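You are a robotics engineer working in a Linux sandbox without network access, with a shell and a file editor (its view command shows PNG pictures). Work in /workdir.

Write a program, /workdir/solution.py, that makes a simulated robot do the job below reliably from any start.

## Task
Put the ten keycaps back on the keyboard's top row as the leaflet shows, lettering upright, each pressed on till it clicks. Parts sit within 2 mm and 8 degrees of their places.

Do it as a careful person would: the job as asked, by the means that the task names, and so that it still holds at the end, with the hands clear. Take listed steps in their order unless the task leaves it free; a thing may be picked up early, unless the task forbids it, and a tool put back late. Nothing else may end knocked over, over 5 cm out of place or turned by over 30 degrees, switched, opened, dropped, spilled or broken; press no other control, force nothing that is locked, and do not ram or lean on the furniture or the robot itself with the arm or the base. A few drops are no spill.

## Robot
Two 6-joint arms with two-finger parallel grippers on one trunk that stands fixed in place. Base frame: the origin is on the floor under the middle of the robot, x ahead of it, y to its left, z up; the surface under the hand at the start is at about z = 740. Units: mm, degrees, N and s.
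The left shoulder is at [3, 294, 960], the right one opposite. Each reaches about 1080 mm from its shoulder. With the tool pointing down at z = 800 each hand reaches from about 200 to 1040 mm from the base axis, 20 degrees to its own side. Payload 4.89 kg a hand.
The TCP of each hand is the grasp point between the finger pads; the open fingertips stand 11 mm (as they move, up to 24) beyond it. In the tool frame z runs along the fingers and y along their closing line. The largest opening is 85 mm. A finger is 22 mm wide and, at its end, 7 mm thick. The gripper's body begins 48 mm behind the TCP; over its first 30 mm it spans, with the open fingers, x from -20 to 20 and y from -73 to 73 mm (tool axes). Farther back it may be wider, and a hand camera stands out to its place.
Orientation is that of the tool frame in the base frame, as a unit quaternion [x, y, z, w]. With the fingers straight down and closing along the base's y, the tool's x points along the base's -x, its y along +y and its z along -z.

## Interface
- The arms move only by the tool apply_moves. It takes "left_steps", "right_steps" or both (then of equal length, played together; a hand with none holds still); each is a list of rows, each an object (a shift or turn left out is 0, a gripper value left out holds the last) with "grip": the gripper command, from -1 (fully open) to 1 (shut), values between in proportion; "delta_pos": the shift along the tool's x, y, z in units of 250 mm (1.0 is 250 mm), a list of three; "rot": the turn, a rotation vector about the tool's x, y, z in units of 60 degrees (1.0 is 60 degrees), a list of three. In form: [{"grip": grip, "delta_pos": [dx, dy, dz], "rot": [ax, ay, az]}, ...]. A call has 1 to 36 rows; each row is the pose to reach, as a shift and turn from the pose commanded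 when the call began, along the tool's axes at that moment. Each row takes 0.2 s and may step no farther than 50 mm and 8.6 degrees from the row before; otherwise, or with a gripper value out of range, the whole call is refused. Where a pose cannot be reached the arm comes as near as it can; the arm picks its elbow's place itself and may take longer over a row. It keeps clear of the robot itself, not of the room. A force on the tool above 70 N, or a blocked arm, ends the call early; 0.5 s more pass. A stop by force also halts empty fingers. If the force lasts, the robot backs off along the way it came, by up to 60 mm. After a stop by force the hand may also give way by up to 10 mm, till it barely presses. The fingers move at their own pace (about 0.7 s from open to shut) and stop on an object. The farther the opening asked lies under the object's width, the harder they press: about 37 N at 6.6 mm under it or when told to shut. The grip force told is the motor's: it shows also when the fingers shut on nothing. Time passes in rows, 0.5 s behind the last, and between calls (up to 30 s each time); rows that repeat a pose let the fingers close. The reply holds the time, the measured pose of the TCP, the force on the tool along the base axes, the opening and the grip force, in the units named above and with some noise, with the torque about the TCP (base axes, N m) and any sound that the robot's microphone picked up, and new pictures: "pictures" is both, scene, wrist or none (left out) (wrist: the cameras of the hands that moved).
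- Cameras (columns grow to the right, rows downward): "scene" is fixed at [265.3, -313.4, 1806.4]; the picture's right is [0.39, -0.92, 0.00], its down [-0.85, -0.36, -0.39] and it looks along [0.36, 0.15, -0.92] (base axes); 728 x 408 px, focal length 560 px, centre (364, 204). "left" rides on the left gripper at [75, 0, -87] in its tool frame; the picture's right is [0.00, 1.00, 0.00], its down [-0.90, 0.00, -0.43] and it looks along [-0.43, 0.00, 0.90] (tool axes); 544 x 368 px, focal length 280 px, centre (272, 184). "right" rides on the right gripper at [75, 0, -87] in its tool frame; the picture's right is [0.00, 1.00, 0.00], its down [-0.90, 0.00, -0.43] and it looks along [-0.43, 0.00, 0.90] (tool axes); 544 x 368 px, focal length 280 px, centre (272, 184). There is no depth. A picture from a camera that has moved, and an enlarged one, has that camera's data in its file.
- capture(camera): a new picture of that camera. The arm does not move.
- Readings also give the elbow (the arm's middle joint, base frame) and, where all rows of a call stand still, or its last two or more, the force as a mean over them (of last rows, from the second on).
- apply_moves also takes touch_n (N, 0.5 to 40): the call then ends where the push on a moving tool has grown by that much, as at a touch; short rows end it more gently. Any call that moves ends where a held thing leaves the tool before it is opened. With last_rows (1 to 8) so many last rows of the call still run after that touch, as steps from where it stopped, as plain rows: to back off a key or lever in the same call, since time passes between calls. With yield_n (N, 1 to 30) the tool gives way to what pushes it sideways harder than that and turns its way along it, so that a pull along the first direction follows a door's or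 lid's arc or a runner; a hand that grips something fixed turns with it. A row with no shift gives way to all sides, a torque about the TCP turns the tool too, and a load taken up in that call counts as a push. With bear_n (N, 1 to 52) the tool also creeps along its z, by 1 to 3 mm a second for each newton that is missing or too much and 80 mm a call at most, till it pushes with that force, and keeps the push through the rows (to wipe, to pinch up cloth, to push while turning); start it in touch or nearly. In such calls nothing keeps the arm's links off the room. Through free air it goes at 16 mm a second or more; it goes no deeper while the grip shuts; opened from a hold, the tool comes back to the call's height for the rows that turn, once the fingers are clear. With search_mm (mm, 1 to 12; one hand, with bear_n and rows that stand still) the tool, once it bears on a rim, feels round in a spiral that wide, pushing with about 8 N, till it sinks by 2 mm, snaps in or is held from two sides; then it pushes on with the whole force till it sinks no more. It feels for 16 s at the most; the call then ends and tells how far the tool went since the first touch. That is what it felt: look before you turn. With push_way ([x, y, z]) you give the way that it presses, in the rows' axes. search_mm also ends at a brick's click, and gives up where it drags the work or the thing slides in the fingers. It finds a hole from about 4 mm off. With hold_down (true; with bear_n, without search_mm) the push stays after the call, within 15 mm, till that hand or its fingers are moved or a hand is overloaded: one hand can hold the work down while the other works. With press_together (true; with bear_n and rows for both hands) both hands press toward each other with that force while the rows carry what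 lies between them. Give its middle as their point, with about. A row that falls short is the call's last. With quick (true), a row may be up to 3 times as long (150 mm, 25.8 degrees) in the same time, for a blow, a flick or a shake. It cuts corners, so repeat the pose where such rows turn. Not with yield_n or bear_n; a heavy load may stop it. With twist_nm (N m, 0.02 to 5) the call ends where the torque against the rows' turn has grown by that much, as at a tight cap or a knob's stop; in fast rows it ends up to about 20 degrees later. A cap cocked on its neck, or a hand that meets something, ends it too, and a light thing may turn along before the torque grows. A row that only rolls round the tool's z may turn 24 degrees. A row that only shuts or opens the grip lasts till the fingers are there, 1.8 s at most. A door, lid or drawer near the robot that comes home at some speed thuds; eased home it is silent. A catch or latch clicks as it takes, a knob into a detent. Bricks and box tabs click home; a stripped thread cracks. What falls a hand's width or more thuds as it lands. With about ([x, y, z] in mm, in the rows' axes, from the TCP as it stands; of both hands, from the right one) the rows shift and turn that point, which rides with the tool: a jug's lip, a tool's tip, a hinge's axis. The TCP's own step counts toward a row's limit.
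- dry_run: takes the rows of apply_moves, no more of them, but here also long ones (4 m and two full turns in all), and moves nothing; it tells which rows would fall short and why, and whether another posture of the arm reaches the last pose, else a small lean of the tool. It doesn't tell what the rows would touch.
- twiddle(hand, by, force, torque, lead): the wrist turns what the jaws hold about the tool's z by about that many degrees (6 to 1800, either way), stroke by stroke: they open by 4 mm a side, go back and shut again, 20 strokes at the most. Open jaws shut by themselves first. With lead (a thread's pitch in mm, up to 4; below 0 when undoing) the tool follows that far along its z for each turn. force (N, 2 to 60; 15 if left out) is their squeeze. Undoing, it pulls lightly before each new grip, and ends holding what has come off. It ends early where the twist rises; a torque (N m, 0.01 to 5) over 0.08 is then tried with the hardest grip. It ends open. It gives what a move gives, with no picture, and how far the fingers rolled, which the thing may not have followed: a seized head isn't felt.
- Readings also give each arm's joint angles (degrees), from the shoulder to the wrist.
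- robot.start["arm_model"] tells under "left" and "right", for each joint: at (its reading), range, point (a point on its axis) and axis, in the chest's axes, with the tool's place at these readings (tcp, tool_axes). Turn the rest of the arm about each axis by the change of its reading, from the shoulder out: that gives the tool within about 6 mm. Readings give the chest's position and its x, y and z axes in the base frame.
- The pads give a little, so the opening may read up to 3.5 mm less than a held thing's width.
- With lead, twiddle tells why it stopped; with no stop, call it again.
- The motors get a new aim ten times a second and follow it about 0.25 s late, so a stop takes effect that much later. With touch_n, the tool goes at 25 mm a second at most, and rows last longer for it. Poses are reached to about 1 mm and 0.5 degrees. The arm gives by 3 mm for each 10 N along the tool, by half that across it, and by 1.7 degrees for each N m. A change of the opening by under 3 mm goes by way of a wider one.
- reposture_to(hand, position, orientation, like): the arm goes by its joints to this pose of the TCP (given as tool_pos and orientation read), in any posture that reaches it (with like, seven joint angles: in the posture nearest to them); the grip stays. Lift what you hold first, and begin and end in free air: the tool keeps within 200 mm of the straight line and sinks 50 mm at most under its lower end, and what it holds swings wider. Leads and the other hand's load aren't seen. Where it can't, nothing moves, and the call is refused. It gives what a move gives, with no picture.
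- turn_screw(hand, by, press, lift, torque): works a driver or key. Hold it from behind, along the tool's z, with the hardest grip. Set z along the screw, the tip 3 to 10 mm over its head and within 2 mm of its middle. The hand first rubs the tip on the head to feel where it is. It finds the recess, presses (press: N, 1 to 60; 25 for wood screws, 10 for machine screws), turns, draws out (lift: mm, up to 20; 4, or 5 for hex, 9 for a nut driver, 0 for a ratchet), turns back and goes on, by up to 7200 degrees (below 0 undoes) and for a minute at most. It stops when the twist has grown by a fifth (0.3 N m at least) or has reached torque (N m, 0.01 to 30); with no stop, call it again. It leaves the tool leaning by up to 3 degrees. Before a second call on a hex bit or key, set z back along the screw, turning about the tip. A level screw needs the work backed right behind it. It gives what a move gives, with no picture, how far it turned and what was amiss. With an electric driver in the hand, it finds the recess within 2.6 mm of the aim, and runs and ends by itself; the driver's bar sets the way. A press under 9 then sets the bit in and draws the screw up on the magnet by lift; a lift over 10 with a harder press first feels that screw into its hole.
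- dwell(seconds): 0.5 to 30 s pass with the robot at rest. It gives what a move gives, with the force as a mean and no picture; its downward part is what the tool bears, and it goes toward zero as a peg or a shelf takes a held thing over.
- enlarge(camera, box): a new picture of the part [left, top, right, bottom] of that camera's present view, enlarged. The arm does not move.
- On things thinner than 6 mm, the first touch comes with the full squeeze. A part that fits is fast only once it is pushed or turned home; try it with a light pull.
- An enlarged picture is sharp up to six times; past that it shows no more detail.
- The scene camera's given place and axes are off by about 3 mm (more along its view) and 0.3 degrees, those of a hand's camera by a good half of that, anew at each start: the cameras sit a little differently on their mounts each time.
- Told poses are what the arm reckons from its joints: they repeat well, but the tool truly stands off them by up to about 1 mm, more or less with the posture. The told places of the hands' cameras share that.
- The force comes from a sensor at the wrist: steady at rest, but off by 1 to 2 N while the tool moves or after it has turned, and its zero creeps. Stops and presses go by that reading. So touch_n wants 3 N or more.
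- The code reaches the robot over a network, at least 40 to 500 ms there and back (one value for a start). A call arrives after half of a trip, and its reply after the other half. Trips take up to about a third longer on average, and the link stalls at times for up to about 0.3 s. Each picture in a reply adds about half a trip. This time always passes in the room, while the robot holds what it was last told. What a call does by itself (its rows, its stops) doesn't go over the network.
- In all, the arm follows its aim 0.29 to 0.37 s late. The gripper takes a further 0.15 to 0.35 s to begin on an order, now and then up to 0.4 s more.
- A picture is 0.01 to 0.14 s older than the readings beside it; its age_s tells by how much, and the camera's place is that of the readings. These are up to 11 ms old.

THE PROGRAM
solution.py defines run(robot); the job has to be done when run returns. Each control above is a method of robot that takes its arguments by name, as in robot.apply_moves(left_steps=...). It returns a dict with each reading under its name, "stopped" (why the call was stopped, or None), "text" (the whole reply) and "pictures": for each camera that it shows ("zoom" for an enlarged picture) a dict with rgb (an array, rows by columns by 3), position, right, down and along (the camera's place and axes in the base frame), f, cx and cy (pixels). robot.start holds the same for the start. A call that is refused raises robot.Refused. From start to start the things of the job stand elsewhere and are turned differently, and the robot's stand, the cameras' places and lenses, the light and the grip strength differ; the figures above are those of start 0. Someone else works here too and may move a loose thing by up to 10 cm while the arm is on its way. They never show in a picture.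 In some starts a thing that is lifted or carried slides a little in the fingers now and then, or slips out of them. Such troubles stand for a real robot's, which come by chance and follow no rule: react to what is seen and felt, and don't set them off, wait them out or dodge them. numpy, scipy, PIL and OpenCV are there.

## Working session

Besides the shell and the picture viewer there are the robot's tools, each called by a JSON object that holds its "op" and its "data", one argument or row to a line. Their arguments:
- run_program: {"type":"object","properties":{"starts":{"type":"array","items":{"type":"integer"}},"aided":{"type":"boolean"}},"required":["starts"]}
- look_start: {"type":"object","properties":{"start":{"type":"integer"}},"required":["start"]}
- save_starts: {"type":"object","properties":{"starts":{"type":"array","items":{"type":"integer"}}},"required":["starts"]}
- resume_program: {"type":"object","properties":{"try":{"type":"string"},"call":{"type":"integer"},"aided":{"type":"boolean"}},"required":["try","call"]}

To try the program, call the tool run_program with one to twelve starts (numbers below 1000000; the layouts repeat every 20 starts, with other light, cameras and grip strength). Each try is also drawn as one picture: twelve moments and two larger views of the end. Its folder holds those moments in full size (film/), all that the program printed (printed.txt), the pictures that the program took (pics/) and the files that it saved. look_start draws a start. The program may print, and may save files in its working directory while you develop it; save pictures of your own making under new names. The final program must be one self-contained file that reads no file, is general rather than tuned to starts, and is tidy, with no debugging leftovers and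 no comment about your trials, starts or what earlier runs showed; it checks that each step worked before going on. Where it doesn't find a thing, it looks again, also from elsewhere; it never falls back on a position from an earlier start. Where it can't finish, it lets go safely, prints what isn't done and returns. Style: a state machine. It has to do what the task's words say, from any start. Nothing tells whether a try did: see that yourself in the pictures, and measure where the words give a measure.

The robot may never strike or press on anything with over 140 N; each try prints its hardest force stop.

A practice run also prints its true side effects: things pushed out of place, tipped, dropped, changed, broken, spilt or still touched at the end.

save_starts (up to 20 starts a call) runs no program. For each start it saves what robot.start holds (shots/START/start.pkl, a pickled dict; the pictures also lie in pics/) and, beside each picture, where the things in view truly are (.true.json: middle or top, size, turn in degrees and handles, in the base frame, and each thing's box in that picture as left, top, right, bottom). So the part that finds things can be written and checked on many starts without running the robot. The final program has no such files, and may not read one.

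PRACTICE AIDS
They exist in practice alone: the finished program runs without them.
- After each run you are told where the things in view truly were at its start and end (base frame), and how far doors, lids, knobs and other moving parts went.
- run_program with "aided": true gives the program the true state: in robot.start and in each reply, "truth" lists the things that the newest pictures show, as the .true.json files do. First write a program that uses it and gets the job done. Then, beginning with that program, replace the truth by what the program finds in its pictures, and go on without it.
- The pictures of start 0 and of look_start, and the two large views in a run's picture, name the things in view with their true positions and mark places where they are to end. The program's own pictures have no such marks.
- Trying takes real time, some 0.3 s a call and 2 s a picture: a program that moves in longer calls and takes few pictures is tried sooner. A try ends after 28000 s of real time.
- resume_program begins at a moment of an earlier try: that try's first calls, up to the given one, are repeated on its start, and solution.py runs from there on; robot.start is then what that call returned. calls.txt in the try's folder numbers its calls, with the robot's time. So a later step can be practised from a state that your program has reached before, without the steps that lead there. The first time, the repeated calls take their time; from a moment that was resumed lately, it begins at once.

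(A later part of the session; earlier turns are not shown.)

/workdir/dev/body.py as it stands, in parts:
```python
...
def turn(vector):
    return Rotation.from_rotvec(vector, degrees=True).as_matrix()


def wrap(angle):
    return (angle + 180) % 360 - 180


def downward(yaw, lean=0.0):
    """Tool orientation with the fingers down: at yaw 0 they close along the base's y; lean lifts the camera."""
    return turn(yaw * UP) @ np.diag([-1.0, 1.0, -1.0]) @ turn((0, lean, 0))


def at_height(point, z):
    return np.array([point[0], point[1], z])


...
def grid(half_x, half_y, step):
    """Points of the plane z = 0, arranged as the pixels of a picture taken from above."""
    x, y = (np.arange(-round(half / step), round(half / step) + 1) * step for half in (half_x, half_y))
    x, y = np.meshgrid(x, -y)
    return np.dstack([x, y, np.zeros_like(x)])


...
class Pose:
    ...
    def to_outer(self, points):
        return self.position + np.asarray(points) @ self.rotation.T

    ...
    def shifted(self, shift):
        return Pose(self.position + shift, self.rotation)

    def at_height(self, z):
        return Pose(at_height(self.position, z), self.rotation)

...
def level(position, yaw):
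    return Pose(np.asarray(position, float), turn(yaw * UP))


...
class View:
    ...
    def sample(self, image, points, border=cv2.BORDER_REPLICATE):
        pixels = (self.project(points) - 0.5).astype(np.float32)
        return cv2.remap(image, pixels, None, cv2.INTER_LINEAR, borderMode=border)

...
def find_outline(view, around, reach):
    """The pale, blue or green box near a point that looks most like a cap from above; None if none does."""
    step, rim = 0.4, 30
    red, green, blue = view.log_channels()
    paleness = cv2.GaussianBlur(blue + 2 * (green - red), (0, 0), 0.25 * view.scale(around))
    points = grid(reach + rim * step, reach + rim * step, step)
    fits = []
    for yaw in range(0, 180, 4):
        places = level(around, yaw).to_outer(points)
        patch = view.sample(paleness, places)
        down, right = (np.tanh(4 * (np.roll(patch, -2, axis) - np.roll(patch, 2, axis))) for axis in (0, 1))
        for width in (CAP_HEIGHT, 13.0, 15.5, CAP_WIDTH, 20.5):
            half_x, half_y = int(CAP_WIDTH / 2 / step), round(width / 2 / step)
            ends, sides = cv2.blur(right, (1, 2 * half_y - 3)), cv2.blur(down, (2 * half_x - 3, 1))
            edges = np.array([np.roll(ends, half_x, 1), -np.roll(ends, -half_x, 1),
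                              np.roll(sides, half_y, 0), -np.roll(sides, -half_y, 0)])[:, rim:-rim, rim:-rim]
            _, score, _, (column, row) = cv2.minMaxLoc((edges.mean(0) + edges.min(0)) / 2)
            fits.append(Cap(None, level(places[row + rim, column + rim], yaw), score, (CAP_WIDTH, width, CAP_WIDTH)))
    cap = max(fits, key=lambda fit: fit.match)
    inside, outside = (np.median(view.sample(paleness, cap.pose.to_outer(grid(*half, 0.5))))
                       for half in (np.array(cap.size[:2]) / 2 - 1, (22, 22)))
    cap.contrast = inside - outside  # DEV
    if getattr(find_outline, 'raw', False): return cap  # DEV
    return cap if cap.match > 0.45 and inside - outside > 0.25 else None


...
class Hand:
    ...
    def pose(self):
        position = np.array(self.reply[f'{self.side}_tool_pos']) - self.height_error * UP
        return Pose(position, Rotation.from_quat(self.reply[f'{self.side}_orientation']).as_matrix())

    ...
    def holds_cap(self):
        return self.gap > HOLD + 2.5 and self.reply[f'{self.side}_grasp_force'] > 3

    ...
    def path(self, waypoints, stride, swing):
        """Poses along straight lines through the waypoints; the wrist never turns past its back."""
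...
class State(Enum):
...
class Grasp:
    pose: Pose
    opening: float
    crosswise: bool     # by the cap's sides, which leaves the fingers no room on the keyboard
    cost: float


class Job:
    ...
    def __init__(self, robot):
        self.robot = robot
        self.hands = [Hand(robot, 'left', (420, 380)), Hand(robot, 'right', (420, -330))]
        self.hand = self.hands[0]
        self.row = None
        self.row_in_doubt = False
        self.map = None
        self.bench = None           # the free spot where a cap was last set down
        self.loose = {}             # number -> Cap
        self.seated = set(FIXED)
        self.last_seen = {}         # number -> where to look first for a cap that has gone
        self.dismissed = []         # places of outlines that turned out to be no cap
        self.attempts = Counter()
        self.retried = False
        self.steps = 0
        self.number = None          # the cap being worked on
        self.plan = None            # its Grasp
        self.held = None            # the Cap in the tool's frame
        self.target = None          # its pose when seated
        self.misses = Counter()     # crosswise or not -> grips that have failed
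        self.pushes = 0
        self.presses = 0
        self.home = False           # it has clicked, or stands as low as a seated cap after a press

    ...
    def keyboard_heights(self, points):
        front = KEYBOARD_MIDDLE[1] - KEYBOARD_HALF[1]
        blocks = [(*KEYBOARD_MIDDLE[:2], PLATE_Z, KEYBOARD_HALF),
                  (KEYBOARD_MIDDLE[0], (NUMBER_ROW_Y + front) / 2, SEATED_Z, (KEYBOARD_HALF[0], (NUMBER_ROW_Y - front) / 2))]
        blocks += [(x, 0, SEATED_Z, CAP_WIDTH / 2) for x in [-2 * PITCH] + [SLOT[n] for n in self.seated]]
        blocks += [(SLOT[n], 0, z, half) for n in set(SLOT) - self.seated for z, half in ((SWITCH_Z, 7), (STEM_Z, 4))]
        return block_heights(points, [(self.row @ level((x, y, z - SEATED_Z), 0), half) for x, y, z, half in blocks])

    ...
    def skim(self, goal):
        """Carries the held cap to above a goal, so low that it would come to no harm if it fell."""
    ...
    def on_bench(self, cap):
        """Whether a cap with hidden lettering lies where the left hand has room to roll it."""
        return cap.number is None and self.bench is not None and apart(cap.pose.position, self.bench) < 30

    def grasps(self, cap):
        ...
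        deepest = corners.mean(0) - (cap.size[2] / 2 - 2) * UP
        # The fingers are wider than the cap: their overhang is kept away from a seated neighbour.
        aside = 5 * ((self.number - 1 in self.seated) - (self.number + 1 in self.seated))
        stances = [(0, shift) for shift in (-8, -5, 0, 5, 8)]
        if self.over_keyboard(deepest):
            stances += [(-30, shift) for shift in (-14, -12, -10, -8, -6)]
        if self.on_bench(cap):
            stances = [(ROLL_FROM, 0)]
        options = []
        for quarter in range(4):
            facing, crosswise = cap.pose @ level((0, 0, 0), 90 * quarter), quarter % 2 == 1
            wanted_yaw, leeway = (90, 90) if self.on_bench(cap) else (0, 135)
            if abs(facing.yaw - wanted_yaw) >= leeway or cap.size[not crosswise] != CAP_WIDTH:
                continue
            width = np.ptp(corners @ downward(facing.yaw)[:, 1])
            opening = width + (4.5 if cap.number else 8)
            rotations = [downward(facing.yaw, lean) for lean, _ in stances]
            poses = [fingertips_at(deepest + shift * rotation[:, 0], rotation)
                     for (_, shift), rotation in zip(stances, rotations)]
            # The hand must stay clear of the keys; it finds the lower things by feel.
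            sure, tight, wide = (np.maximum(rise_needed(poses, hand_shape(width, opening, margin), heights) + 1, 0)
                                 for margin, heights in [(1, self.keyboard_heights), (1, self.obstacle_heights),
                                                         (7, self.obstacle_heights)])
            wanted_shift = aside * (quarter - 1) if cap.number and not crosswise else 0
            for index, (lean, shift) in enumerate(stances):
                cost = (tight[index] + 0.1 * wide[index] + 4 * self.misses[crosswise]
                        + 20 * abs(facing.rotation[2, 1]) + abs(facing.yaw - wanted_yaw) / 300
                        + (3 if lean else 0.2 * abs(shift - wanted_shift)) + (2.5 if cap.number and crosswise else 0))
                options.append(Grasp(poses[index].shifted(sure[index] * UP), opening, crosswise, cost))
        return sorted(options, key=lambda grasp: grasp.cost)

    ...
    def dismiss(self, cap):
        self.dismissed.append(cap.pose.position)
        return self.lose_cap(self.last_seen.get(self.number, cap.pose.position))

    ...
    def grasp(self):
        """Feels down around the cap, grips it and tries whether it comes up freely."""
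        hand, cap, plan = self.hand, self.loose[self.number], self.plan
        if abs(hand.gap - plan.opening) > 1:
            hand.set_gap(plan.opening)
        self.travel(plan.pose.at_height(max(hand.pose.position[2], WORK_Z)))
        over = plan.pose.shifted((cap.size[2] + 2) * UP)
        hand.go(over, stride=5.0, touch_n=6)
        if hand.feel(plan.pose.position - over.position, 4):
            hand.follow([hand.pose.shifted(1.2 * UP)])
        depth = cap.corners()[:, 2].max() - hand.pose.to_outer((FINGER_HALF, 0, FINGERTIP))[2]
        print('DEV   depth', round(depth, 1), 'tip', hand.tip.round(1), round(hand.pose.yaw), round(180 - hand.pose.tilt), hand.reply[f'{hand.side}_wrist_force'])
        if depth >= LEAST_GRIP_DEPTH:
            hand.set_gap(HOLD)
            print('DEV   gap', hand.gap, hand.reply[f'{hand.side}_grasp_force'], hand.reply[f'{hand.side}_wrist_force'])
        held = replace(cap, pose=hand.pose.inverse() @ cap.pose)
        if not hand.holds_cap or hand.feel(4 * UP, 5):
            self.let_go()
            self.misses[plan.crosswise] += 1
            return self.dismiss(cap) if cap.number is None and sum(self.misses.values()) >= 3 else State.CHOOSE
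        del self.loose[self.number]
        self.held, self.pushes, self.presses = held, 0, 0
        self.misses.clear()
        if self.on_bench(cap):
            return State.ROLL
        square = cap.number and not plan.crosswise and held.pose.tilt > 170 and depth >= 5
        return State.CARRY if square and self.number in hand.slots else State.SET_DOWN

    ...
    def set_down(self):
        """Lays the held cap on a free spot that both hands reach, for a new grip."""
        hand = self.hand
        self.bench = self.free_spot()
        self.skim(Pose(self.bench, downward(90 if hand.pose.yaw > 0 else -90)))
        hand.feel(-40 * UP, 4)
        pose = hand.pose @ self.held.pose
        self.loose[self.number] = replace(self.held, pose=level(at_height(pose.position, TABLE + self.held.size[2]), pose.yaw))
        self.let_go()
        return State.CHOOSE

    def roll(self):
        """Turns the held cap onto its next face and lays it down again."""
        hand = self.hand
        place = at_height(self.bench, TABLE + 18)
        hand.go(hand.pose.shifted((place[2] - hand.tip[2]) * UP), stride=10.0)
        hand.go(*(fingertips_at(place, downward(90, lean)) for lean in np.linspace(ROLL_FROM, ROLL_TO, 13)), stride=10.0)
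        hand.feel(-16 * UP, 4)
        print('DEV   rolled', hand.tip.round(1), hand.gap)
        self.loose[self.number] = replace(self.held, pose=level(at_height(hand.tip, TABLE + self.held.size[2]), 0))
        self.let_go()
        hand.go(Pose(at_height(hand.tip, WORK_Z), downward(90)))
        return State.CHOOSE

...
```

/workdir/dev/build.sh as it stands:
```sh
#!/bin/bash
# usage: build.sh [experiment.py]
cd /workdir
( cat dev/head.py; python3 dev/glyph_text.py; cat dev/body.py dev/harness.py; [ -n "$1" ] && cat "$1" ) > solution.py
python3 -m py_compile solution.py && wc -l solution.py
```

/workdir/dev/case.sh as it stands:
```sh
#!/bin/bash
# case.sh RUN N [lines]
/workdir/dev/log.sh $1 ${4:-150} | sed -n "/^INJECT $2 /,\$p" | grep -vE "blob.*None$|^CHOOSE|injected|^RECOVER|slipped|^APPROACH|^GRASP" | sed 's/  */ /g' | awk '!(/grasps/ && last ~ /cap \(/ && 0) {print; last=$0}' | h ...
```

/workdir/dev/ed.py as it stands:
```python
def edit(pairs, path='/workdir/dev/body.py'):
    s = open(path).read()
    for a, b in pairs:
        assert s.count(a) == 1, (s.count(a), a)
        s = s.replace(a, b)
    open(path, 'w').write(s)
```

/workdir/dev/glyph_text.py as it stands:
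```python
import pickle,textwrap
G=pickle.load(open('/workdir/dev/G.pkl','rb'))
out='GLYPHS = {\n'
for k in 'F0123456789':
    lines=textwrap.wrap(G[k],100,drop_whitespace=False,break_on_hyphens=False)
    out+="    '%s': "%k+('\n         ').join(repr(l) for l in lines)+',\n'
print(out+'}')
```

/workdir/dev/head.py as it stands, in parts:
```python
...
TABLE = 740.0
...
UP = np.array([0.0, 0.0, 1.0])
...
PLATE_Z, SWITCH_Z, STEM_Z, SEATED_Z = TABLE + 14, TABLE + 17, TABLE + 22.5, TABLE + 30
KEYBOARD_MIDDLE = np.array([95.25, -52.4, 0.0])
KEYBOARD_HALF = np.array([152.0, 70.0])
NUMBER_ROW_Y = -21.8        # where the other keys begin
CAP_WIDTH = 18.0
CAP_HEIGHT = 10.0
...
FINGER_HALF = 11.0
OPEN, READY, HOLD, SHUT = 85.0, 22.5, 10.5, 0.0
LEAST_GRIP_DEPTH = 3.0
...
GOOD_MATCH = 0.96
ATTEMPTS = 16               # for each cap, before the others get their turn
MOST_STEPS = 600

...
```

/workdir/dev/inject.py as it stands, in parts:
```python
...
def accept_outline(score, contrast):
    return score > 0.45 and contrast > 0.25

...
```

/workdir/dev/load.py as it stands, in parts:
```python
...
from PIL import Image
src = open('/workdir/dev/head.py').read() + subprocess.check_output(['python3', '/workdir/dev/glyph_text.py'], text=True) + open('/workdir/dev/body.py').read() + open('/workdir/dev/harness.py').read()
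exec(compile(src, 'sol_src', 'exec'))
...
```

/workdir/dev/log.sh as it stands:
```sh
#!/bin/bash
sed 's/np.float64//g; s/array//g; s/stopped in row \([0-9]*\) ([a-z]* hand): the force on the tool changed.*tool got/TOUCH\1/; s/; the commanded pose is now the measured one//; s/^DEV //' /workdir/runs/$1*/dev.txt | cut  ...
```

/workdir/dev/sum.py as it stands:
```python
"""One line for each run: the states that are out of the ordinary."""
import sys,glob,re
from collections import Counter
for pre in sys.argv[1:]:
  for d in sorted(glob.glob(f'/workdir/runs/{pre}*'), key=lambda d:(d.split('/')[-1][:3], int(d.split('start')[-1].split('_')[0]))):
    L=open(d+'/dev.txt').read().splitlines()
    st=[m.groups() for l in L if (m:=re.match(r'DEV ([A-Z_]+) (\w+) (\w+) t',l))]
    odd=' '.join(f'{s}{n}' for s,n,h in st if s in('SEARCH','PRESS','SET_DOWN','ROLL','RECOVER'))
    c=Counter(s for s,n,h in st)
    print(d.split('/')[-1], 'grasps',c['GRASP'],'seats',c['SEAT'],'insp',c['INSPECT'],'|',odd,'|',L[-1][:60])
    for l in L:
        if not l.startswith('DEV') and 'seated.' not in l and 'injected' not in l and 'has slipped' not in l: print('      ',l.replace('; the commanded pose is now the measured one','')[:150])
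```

```bash
cd /workdir && cp dev/body.py dev/body_v2.py && cp dev/head.py dev/head_v2.py && cat > /tmp/e1.py <<'EOF'
import sys; sys.path.insert(0,'/workdir/dev')
from ed import edit
edit([
("NUMBER_ROW_Y = -21.8        # where the other keys begin\n", "KEYS_MIDDLE = np.array([95.25, -69.1])      # the block of the other keys\nKEYS_HALF = np.array([143.0, 47.3])\n"),
("85.0, 22.5, 10.5, 0.0", "85.0, 22.5, 3.0, 0.0"),
("ATTEMPTS = 16 ", "ATTEMPTS = 30 "),
("MOST_STEPS = 600", "MOST_STEPS = 1000"),
], '/workdir/dev/head.py')
edit([
("self.gap > HOLD + 2.5 and", "self.gap > HOLD + 3 and"),
("""        front = KEYBOARD_MIDDLE[1] - KEYBOARD_HALF[1]
        blocks = [(*KEYBOARD_MIDDLE[:2], PLATE_Z, KEYBOARD_HALF),
                  (KEYBOARD_MIDDLE[0], (NUMBER_ROW_Y + front) / 2, SEATED_Z, (KEYBOARD_HALF[0], (NUMBER_ROW_Y - front) / 2))]
""", """        blocks = [(*KEYBOARD_MIDDLE[:2], PLATE_Z, KEYBOARD_HALF), (*KEYS_MIDDLE, SEATED_Z, KEYS_HALF)]
"""),
("""    inside, outside = (np.median(view.sample(paleness, cap.pose.to_outer(grid(*half, 0.5))))
                       for half in (np.array(cap.size[:2]) / 2 - 1, (22, 22)))
    cap.contrast = inside - outside  # DEV
""", """    points = grid(22, 22, 0.5)
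    patch = view.sample(paleness, cap.pose.to_outer(points), cv2.BORDER_REFLECT)
    inside = np.median(patch[np.all(np.abs(points[..., :2]) < np.array(cap.size[:2]) / 2 - 1, axis=2)])
    outside = np.percentile(patch[np.abs(points).max(2) > 11], 70)
    cap.contrast = inside - outside  # DEV
"""),
("cap.match > 0.45 and inside - outside > 0.25", "cap.match > 0.5 and inside - outside > 0.22"),
("""    crosswise: bool     # by the cap's sides, which leaves the fingers no room on the keyboard
""", """    square: bool        # by the cap's front and back, as it must be held over its stem
"""),
("        self.misses = Counter()     # crosswise or not -> grips that have failed\n", "        self.misses = []            # yaws of the grips that have failed on it\n"),
("""        options = []
        for quarter in range(4):
            facing, crosswise = cap.pose @ level((0, 0, 0), 90 * quarter), quarter % 2 == 1
            wanted_yaw, leeway = (90, 90) if self.on_bench(cap) else (0, 135)
            if abs(facing.yaw - wanted_yaw) >= leeway or cap.size[not crosswise] != CAP_WIDTH:
                continue
""", """        wanted_yaw, leeway = (90, 90) if self.on_bench(cap) else (0, 135)
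        options = []
        for frame, quarter in product((cap.pose, self.row), range(4)):
            facing = frame @ level((0, 0, 0), 90 * quarter)
            skew = abs(wrap(4 * (facing.yaw - cap.pose.yaw)) / 4)
            aligned = frame is cap.pose and cap.size[1 - quarter % 2] == CAP_WIDTH
            square = aligned and cap.number is not None and quarter % 2 == 0
            if abs(facing.yaw - wanted_yaw) >= leeway or not aligned and self.on_bench(cap):
                continue
"""),
("opening = width + (4.5 if cap.number else 8)", "opening = width + (4.5 if cap.number and aligned else 8)"),
("""            wanted_shift = aside * (quarter - 1) if cap.number and not crosswise else 0
            for index, (lean, shift) in enumerate(stances):
                cost = (tight[index] + 0.1 * wide[index] + 4 * self.misses[crosswise]
                        + 20 * abs(facing.rotation[2, 1]) + abs(facing.yaw - wanted_yaw) / 300
                        + (3 if lean else 0.2 * abs(shift - wanted_shift)) + (2.5 if cap.number and crosswise else 0))
                options.append(Grasp(poses[index].shifted(sure[index] * UP), opening, crosswise, cost))
""", """            wanted_shift = aside * (quarter - 1) * square
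            failures = sum(abs(wrap(2 * (facing.yaw - yaw))) < 20 for yaw in self.misses)
            handicap = (4 * failures + 2.5 * (not square) + (2 + skew / 6) * (not aligned)
                        + 20 * abs(facing.rotation[2, 1]) + abs(facing.yaw - wanted_yaw) / 300)
            for index, (lean, shift) in enumerate(stances):
                cost = handicap + tight[index] + 0.1 * wide[index] + (3 if lean else 0.2 * abs(shift - wanted_shift))
                options.append(Grasp(poses[index].shifted(sure[index] * UP), opening, square, cost))
"""),
("""            self.misses[plan.crosswise] += 1
            return self.dismiss(cap) if cap.number is None and sum(self.misses.values()) >= 3 else State.CHOOSE
""", """            self.misses.append(plan.pose.yaw)
            return self.dismiss(cap) if cap.number is None and len(self.misses) >= 4 else State.CHOOSE
"""),
("""        square = cap.number and not plan.crosswise and held.pose.tilt > 170 and depth >= 5
""", """        square = plan.square and held.pose.tilt > 170 and depth >= 5
"""),
("""        self.skim(Pose(self.bench, downward(90 if hand.pose.yaw > 0 else -90)))
""", """        self.last_seen[self.number] = self.bench
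        self.skim(Pose(self.bench, turn((np.copysign(90, hand.pose.yaw) - hand.pose.yaw) * UP) @ hand.pose.rotation))
"""),
("""        place = at_height(self.bench, TABLE + 18)
""", """        place = self.last_seen[self.number] = at_height(self.bench, TABLE + 18)
"""),
])
edit([("score > 0.45 and contrast > 0.25", "score > 0.5 and contrast > 0.22")], '/workdir/dev/inject.py')
EOF
python3 /tmp/e1.py && dev/build.sh dev/inject.py && grep -n "misses" dev/body.py
```

```text
1318 solution.py
279:    misses = np.abs((origin[:, None] + heading[:, None] * pattern)[..., None] - spots).min(2)
280:    scores = np.maximum(1 - (misses / 3) ** 2, 0).sum(1) * (np.abs(np.abs(heading) - 1) < 0.1)
299:            misses = view.on_plane(pixels, STEM_Z)[:, None, :2] - stems
300:            found.append(misses[np.arange(len(misses)), np.linalg.norm(misses, axis=2).argmin(1)].ravel())
556:        self.misses = []            # yaws of the grips that have failed on it
707:        self.misses.clear()
746:            failures = sum(abs(wrap(2 * (facing.yaw - yaw))) < 20 for yaw in self.misses)
852:            self.misses.clear()
946:            self.misses.append(plan.pose.yaw)
947:            return self.dismiss(cap) if cap.number is None and len(self.misses) >= 4 else State.CHOOSE
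950:        self.misses.clear()
```

{"op": "run_program", "data": {
  "starts": [1,4],
  "aided": true
}}

```text
start 1: the program ran to its end; ended at 1969 s after 1568 calls; force stops 0; side effects: none; picture: runs/022_start1/film.png
truly, at the start (base frame, mm): function one keycap middle [398.0, 45.0, 745.0], turned 32.0 degrees; function two keycap middle [469.0, 6.0, 745.0], turned -45.0 degrees; function three keycap middle [367.0, 3.0, 745.0], turned -3.0 degrees; function four keycap middle [697.0, -25.0, 745.0], turned 74.0 degrees; function five keycap middle [681.0, -254.0, 745.0], turned -34.0 degrees; function six keycap middle [509.0, 414.0, 749.0], turned -116.0 degrees; function seven keycap middle [477.0, 156.0, 745.0], turned 7.0 degrees; function eight keycap middle [601.0, -209.0, 749.0], turned -115.0 degrees; function nine keycap middle [698.0, 77.0, 745.0], turned 152.0 degrees; function ten keycap middle [742.0, 272.0, 745.0], turned -80.0 degrees; black keycap tray middle [574.0, 356.0, 744.0], turned -86.0 degrees; grey keycap tray middle [542.0, -237.0, 744.0], turned -99.0 degrees; metal keyboard middle [580.0, 35.0, 755.0], turned -90.0 degrees; leaflet middle [859.0, 19.0, 873.0], turned -87.0 degrees; calculator middle [870.0, 455.0, 750.0], turned -78.0 degrees
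truly, at the end (base frame, mm): function one keycap middle [633.0, 130.0, 765.0], turned -90.0 degrees; function two keycap middle [633.0, 111.0, 765.0], turned -90.0 degrees; function three keycap middle [633.0, 92.0, 765.0], turned -90.0 degrees; function four keycap middle [633.0, 73.0, 765.0], turned -91.0 degrees; function five keycap middle [633.0, 44.0, 765.0], turned -90.0 degrees; function six keycap middle [633.0, 25.0, 765.0], turned -90.0 degrees; function seven keycap middle [633.0, 6.0, 765.0], turned -90.0 degrees; function eight keycap middle [633.0, -13.0, 765.0], turned -90.0 degrees; function nine keycap middle [633.0, -41.0, 765.0], turned -90.0 degrees; function ten keycap middle [633.0, -60.0, 765.0], turned -90.0 degrees; grey keycap tray middle [542.0, -237.0, 744.0], turned -99.0 degrees; black keycap tray middle [574.0, 356.0, 744.0], turned -86.0 degrees
All ten keycaps are seated.

start 4: the program ran to its end; ended at 1810 s after 996 calls; force stops 0; side effects: none; picture: runs/022_start4/film.png
truly, at the start (base frame, mm): function one keycap middle [457.0, 55.0, 745.0], turned 79.0 degrees; function two keycap middle [735.0, -133.0, 745.0], turned 22.0 degrees; function three keycap middle [487.0, -114.0, 745.0], turned 44.0 degrees; function four keycap middle [504.0, -69.0, 745.0], turned 124.0 degrees; function five keycap middle [761.0, 71.0, 745.0], turned -155.0 degrees; function six keycap middle [663.0, 259.0, 749.0], turned -81.0 degrees; function seven keycap middle [480.0, 142.0, 745.0], turned 52.0 degrees; function eight keycap middle [357.0, -99.0, 745.0], turned 3.0 degrees; function nine keycap middle [683.0, -329.0, 749.0], turned 108.0 degrees; function ten keycap middle [829.0, 265.0, 745.0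], turned 101.0 degrees; grey keycap tray middle [633.0, -325.0, 744.0], turned -86.0 degrees; black keycap tray middle [598.0, 283.0, 744.0], turned -71.0 degrees; latte mug middle [940.0, -425.0, 807.0], turned -60.0 degrees; metal keyboard middle [630.0, -15.0, 755.0], turned -90.0 degrees
truly, at the end (base frame, mm): function one keycap middle [682.0, 80.0, 765.0], turned -90.0 degrees; function two keycap middle [682.0, 61.0, 765.0], turned -90.0 degrees; function three keycap middle [682.0, 42.0, 765.0], turned -90.0 degrees; function four keycap middle [682.0, 23.0, 765.0], turned -90.0 degrees; function five keycap middle [682.0, -5.0, 765.0], turned -90.0 degrees; function six keycap middle [682.0, -24.0, 765.0], turned -90.0 degrees; function seven keycap middle [682.0, -44.0, 765.0], turned -90.0 degrees; function eight keycap middle [682.0, -63.0, 765.0], turned -90.0 degrees; function nine keycap middle [682.0, -91.0, 765.0], turned -90.0 degrees; function ten keycap middle [682.0, -110.0, 765.0], turned -90.0 degrees; black keycap tray middle [598.0, 283.0, 744.0], turned -71.0 degrees; grey keycap tray middle [633.0, -325.0, 744.0], turned -86.0 degrees
All ten keycaps are seated.
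```

```bash
cd /workdir; python3 dev/sum.py 022
```

```text
022_start1 grasps 34 seats 10 insp 2 | RECOVER10 SEARCH10 SET_DOWN10 ROLL10 ROLL10 ROLL10 RECOVER9 SEARCH9 SET_DOWN9 ROLL9 RECOVER7 SEARCH7 SET_DOWN7 ROLL7 SET_DOWN6 RECOVER6 SEARCH6 SET_DOWN6 ROLL6 ROLL6 ROLL6 RECOVER5 SEARCH5 RECOVER4 SEARCH4 SET_DOWN4 SEARCH4 SEARCH4 SEARCH4 SEARCH4 SEARCH4 SEARCH4 RECOVER2 SEARCH2 SET_DOWN2 SEARCH4 SET_DOWN4 ROLL4 ROLL4 PRESS4 | All ten keycaps are seated.
       INJECT 10 front [ -19. -127.] -> ([-8.0, -140.0, -21.0], 'z', 749.0, 'tilt', 94, 'yaw', 59.0)
       INJECT 9 lane [112. -10.] -> ([123.0, -15.0, -7.0], 'z', 763.0, 'tilt', 94, 'yaw', -97.0)
       INJECT 7 end [ 250. -109.] -> ([262.0, -128.0, -22.0], 'z', 748.0, 'tilt', 97, 'yaw', -158.0)
       INJECT 6 caps [ 115. -156.] -> ([132.0, -146.0, -22.0], 'z', 748.0, 'tilt', 97, 'yaw', -147.0)
       INJECT 5 keys [224. -28.] -> ([225.0, -27.0, 5.0], 'z', 775.0, 'tilt', 0, 'yaw', 88.0)
       INJECT 4 lane [204. -15.] -> ([194.0, -15.0, 2.0], 'z', 772.0, 'tilt', 145, 'yaw', 91.0)
       F4 is out of reach.
       F4 was not found.
       INJECT 2 back [44. 33.] -> ([51.0, 35.0, -25.0], 'z', 745.0, 'tilt', 0, 'yaw', 104.0)
022_start4 grasps 40 seats 10 insp 1 | RECOVER10 SEARCH10 SET_DOWN10 ROLL10 ROLL10 ROLL10 RECOVER9 SEARCH9 SET_DOWN9 ROLL9 ROLL9 ROLL9 RECOVER8 SEARCH8 SET_DOWN8 ROLL8 ROLL8 RECOVER7 SEARCH7 RECOVER6 SEARCH6 SET_DOWN6 ROLL6 ROLL6 RECOVER5 SEARCH5 SET_DOWN5 ROLL5 ROLL5 ROLL5 RECOVER3 SEARCH3 RECOVER2 SEARCH2 RECOVER1 SEARCH1 SET_DOWN1 ROLL1 ROLL1 | All ten keycaps are seated.
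       INJECT 10 keys [203. -91.] -> ([202.0, -66.0, 9.0], 'z', 779.0, 'tilt', 94, 'yaw', 14.0)
       INJECT 9 lane [ 40. -20.] -> ([36.0, 106.0, -21.0], 'z', 749.0, 'tilt', 94, 'yaw', -129.0)
       INJECT 8 lane [174. -14.] -> ([168.0, -32.0, 5.0], 'z', 775.0, 'tilt', 180, 'yaw', -13.0)
       INJECT 7 front [ 165. -131.] -> ([189.0, -167.0, -25.0], 'z', 745.0, 'tilt', 0, 'yaw', -111.0)
       INJECT 6 lane [125.  -2.] -> ([172.0, 37.0, -25.0], 'z', 745.0, 'tilt', 180, 'yaw', 168.0)
       INJECT 5 lane [184. -24.] -> ([202.0, -16.0, -7.0], 'z', 763.0, 'tilt', 94, 'yaw', -90.0)
       INJECT 3 keys [ 73. -53.] -> ([75.0, -52.0, 5.0], 'z', 775.0, 'tilt', 0, 'yaw', 83.0)
       INJECT 2 lane [215.   3.] -> ([220.0, 3.0, 5.0], 'z', 775.0, 'tilt', 0, 'yaw', 86.0)
       INJECT 1 lane [190.   7.] -> ([213.0, 61.0, -25.0], 'z', 745.0, 'tilt', 180, 'yaw', -1.0)
```

```bash
cd /workdir && dev/case.sh 022_start1 4 110
```

```text
INJECT 4 lane [204. -15.] -> ([194.0, -15.0, 2.0], 'z', 772.0, 'tilt', 145, 'yaw', 91.0)
 truth ([194.0, -15.0, 2.0], 'z', 772.0, 'tilt', 145, 'yaw', 91.0)
SEARCH 4 right t None call 636
 blob [618. -73. 764.] (None, ([617.5, -62.7, 772. ]), 92, 0.933, 18.0)
 truth ([194.0, -15.0, 2.0], 'z', 772.0, 'tilt', 145, 'yaw', 91.0)
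 grasps [(2, 30, 17.4), (2, 30, 17.8), (2, 0, 19.0), (92, 0, 19.3), (0, 30, 19.7), (2, 0, 20.0)]
 cap (None, ([616.7, -63.5, 772. ]), -0.0, 0.0, 0.656, 20.5, ([ -0.8, 0.8, 0. , -0. , -0. , -92. ]))
 grasps [(0, 30, 18.3), (90, 0, 19.3), (0, 30, 19.4), (0, 30, 19.8), (90, 0, 20.3), (-90, 0, 20.3)]
 depth 4.4 tip [629.1 -63.5 773.1] 0 30 [0.1, -0.4, -0.2]
 gap 17.7 20.9 [-1.6, -0.9, 1.6]
SET_DOWN 4 right t 1109.4 call 662
 skim [56, 61, 61, 61, 61, 61, 61, 61, 61, 61, 61, 61, 61, 55, 47, 44, 44, 40, 40, 40]
 right 1124.8 [441.2 103.3 770. ] [0.6, 0.5, 0.8] 17.7 TOUCH18 None
 truth ([194.0, -15.0, 2.0], 'z', 772.0, 'tilt', 145, 'yaw', 91.0)
 grasps [(180, 32, 12.0)]
F4 is out of reach.
 truth ([194.0, -15.0, 2.0], 'z', 772.0, 'tilt', 145, 'yaw', 91.0)
SEARCH 4 left t None call 671
 blob [441. 103. 750.] (None, ([442.2, 107.9, 758. ]), 0, 1.0, 18.0)
 blob [443. 108. 750.] (None, ([442. , 108.1, 758. ]), 0, 1.0, 18.0)
 blob [444. 107. 750.] (None, ([442.7, 107.2, 758. ]), 0, 0.996, 18.0)
 blob [468. 7. 750.] (None, ([466.8, 8.9, 758. ]), 48, 0.976, 20.5)
 truth ([23.0, -191.0, -25.0], 'z', 745.0, 'tilt', 180, 'yaw', 179.0)
 grasps [(-42, 0, 8.8), (-42, 0, 9.8), (-42, 0, 10.4), (-132, 0, 11.1), (48, 0, 11.8), (-132, 0, 12.1)]
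 cap (2, ([468. , 7.1, 749.1]), -40.5, 1.0, 0.996, 18.0, ([ -0.5, -2.1, -8.9, 1. , -0.5, -88.5]))
 truth ([23.0, -191.0, -25.0], 'z', 745.0, 'tilt', 180, 'yaw', 179.0)
SEARCH 4 right t None call 695
 blob [441. 103. 750.] (None, ([442. , 107.8, 758. ]), 88, 1.0, 18.0)
 blob [444. 105. 750.] (None, ([442.1, 107.8, 758. ]), 0, 1.0, 18.0)
 blob [443. 107. 750.] (None, ([442.7, 107.1, 758. ]), 0, 0.997, 18.0)
 blob [443. 106. 750.] (None, ([443.5, 107.6, 758. ]), 88, 0.994, 18.0)
 blob [443. 110. 750.] (None, ([441.6, 109.6, 758. ]), 88, 0.998, 18.0)
 blob [442. 107. 750.] (None, ([441.6, 109.2, 758. ]), 0, 0.998, 18.0)
 blob [443. 107. 750.] (None, ([443. , 105.9, 758. ]), 0, 0.994, 18.0)
 blob [636. 180. 750.] (None, ([640.9, 184.5, 772. ]), 100, 0.536, 10.0)
 truth ([23.0, -191.0, -25.0], 'z', 745.0, 'tilt', 180, 'yaw', 179.0)
 grasps [(-80, 0, 7.9), (-90, 0, 9.0), (100, 30, 9.1), (90, 0, 9.6), (90, 30, 10.8), (10, 30, 16.8)]
 cap None
 truth ([23.0, -191.0, -25.0], 'z', 745.0, 'tilt', 180, 'yaw', 179.0)
SEARCH 4 left t None call 801
 blob [441. 103. 750.] (None, ([442.2, 107.9, 758. ]), 0, 1.0, 18.0)
 blob [444. 106. 750.] (None, ([442.1, 108. , 758. ]), 0, 1.0, 18.0)
 blob [444. 106. 750.] (None, ([442.7, 107.5, 758. ]), 0, 0.997, 18.0)
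 blob [443. 107. 750.] (None, ([443.4, 107.7, 758. ]), 0, 0.993, 18.0)
 blob [444. 107. 750.] (None, ([441.7, 109.8, 758. ]), 0, 0.998, 18.0)
 blob [443. 108. 750.] (None, ([442. , 109.5, 758. ]), 0, 0.998, 18.0)
 blob [445. 108. 750.] (None, ([443., 106., 758.]), 0, 0.994, 18.0)
 blob [629. 181. 750.] (None, ([637.8, 186.5, 772. ]), 120, 0.53, 13.0)
 blob [443. 108. 750.] (None, ([443.9, 106.3, 758. ]), 0, 0.996, 18.0)
 blob [ 516. -105. 750.] (None, ([ 516.6, -118.7, 772. ]), 156, 0.5, 10.0)
 truth ([23.0, -191.0, -25.0], 'z', 745.0, 'tilt', 180, 'yaw', 179.0)
 grasps [(66, 0, 4.2), (-114, 0, 4.4), (66, 0, 5.2), (-90, 0, 10.4), (-90, 0, 11.3), (66, 0, 20.2)]
 cap None
 truth ([23.0, -191.0, -25.0], 'z', 745.0, 'tilt', 180, 'yaw', 179.0)
SEARCH 4 right t None call 950
 blob [441. 103. 750.] (None, ([442.2, 107.9, 758. ]), 0, 1.0, 18.0)
 blob [444. 106. 750.] (None, ([442.3, 107.7, 758. ]), 0, 1.0, 18.0)
 blob [444. 107. 750.] (None, ([442.6, 107.4, 758. ]), 0, 0.996, 18.0)
 blob [443. 110. 750.] (None, ([441.6, 109.8, 758. ]), 88, 0.998, 18.0)
 blob [607. 165. 775.] (None, ([610.8, 158.3, 788. ]), 92, 0.554, 10.0)
 truth ([23.0, -191.0, -25.0], 'z', 745.0, 'tilt', 180, 'yaw', 179.0)
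 grasps [(2, 0, 2.5), (2, 0, 3.5), (2, 0, 4.1), (92, 0, 4.8), (-90, 0, 5.1), (2, 30, 5.6)]
 cap None
 truth ([23.0, -191.0, -25.0], 'z', 745.0, 'tilt', 180, 'yaw', 179.0)
SEARCH 4 left t None call 1019
 blob [441. 103. 750.] (None, ([441.8, 107.9, 758. ]), 0, 1.0, 18.0)
 blob [444. 105. 750.] (None, ([441.9, 107.6, 758. ]), 0, 1.0, 18.0)
 blob [444. 106. 750.] (None, ([442.7, 107.3, 758. ]), 0, 0.998, 18.0)
 blob [444. 107. 750.] (None, ([441.5, 109.7, 758. ]), 88, 0.999, 18.0)
 blob [443. 107. 750.] (None, ([442.2, 109.5, 758. ]), 0, 0.998, 18.0)
 blob [445. 107. 750.] (None, ([442.9, 105.8, 758. ]), 0, 0.994, 18.0)
 blob [629. 180. 750.] (None, ([638.1, 187.6, 772. ]), 128, 0.523, 13.0)
 blob [443. 109. 750.] (None, ([443.8, 106.1, 758. ]), 0, 0.996, 18.0)
 blob [ 517. -106. 750.] (None, ([ 517.2, -118.3, 772. ]), 156, 0.505, 10.0)
 blob [ 620. -109. 750.] (None, ([ 622.9, -118.1, 772. ]), 152, 0.536, 10.0)
 truth ([23.0, -191.0, -25.0], 'z', 745.0, 'tilt', 180, 'yaw', 179.0)
 grasps [(-90, 0, 11.1), (-90, 0, 12.0), (62, 0, 19.2), (62, 0, 20.2), (-118, 0, 20.4), (62, 0, 20.8)]
 cap None
 truth ([23.0, -191.0, -25.0], 'z', 745.0, 'tilt', 180, 'yaw', 179.0)
SEARCH 4 right t None call 1182
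 blob [441. 103. 750.] (None, ([441.9, 107.8, 758. ]), 88, 1.0, 18.0)
 blob [444. 108. 750.] (None, ([441.8, 107.6, 758. ]), 0, 1.0, 18.0)
 blob [445. 108. 750.] (None, ([442.4, 107.3, 758. ]), 0, 0.997, 18.0)
 blob [443. 107. 750.] (None, ([443.4, 107.8, 758. ]), 0, 0.994, 18.0)
 blob [443. 109. 750.] (None, ([441.7, 109.5, 758. ]), 88, 0.998, 18.0)
 blob [441. 109. 750.] (None, ([442.2, 109.8, 758. ]), 0, 0.998, 18.0)
 blob [445. 108. 750.] (None, ([443.1, 106.1, 758. ]), 0, 0.994, 18.0)
 blob [628. 182. 750.] (None, ([638.2, 187.9, 772. ]), 128, 0.503, 13.0)
 blob [444. 107. 750.] (None, ([444.1, 106.2, 758. ]), 0, 0.996, 18.0)
 blob [ 621. -108. 750.] (None, ([ 623.1, -117.3, 772. ]), 148, 0.536, 10.0)
F4 was not found.
 truth ([23.0, -191.0, -25.0], 'z', 745.0, 'tilt', 180, 'yaw', 179.0)
 grasps [(-2, 0, 1.1), (-2, 0, 2.1), (-2, 0, 2.7), (-92, 0, 3.9), (88, 0, 4.9), (-92, 0, 4.9)]
 cap (3, ([368. , 3.5, 748.2]), -2.8, 0.8, 0.996, 18.0, ([-0.5, 1. , 0.1, -0.4, -0.5, -0.4]))
 grasps [(-3, 0, 0.9), (-3, 0, 1.9), (-3, 0, 2.5), (-93, 0, 3.9), (87, 0, 4.9), (-93, 0, 4.9)]
 depth 7.4 tip [367.6 3.8 741. ] -3 0 [-0.2, -0.1, 0.2]
 gap 17.7 20.6 [-0.2, 0.3, -0.3]
CARRY 3 right t 1597.4 call 1344
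 skim [22, 22, 22, 22, 22, 22, 22, 27, 35, 43, 43, 43, 43, 43, 43, 43, 43, 43, 43, 43, 43]
 held [ 0.33 0.29 15.79] [ 0.002 0.004 -1. ] -0.7 0.995
 neighbour 5 [ 0.68 -0.44 -0.41 0.02 0.09 -0.14]
SEAT 3 right t None call 1349
 held [ 0.49 0.29 15.78] [-0.002 0.005 -1. ] -0.7 0.995
 right 1611.8 [632.7 91.3 785.4] [0.0, -0.2, 1.0] 17.3 TOUCH20 snap
 pushed [-0.23 -0.04 0.03 -0.28 -0.03 0.26] True False
VERIFY 3 right t 1614.7 call 1355
 verify [-0.3 0.13 0. 0.02 -0.38 0.11] True
F3 is seated.
 grasps [(-40, 0, 0.5), (-40, 0, 1.5), (50, 0, 2.8), (-40, 0, 3.1), (50, 0, 3.8), (-130, 0, 4.0)]
 cap (2, ([468.4, 6.7, 748.3]), -40.4, 0.2, 0.995, 18.0, ([ 0.6, -0.1, -0.8, -0.9, -0.4, 0. ]))
```

```bash
cd /workdir && python3 - <<'EOF'
import sys; sys.path.insert(0,'/workdir/dev')
from ed import edit
edit([("wanted_yaw, leeway = (90, 90) if self.on_bench(cap) else (0, 135)", "wanted_yaw, leeway = (75, 100) if self.on_bench(cap) else (0, 135)")])
EOF
dev/build.sh
```

```text
1241 solution.py
```

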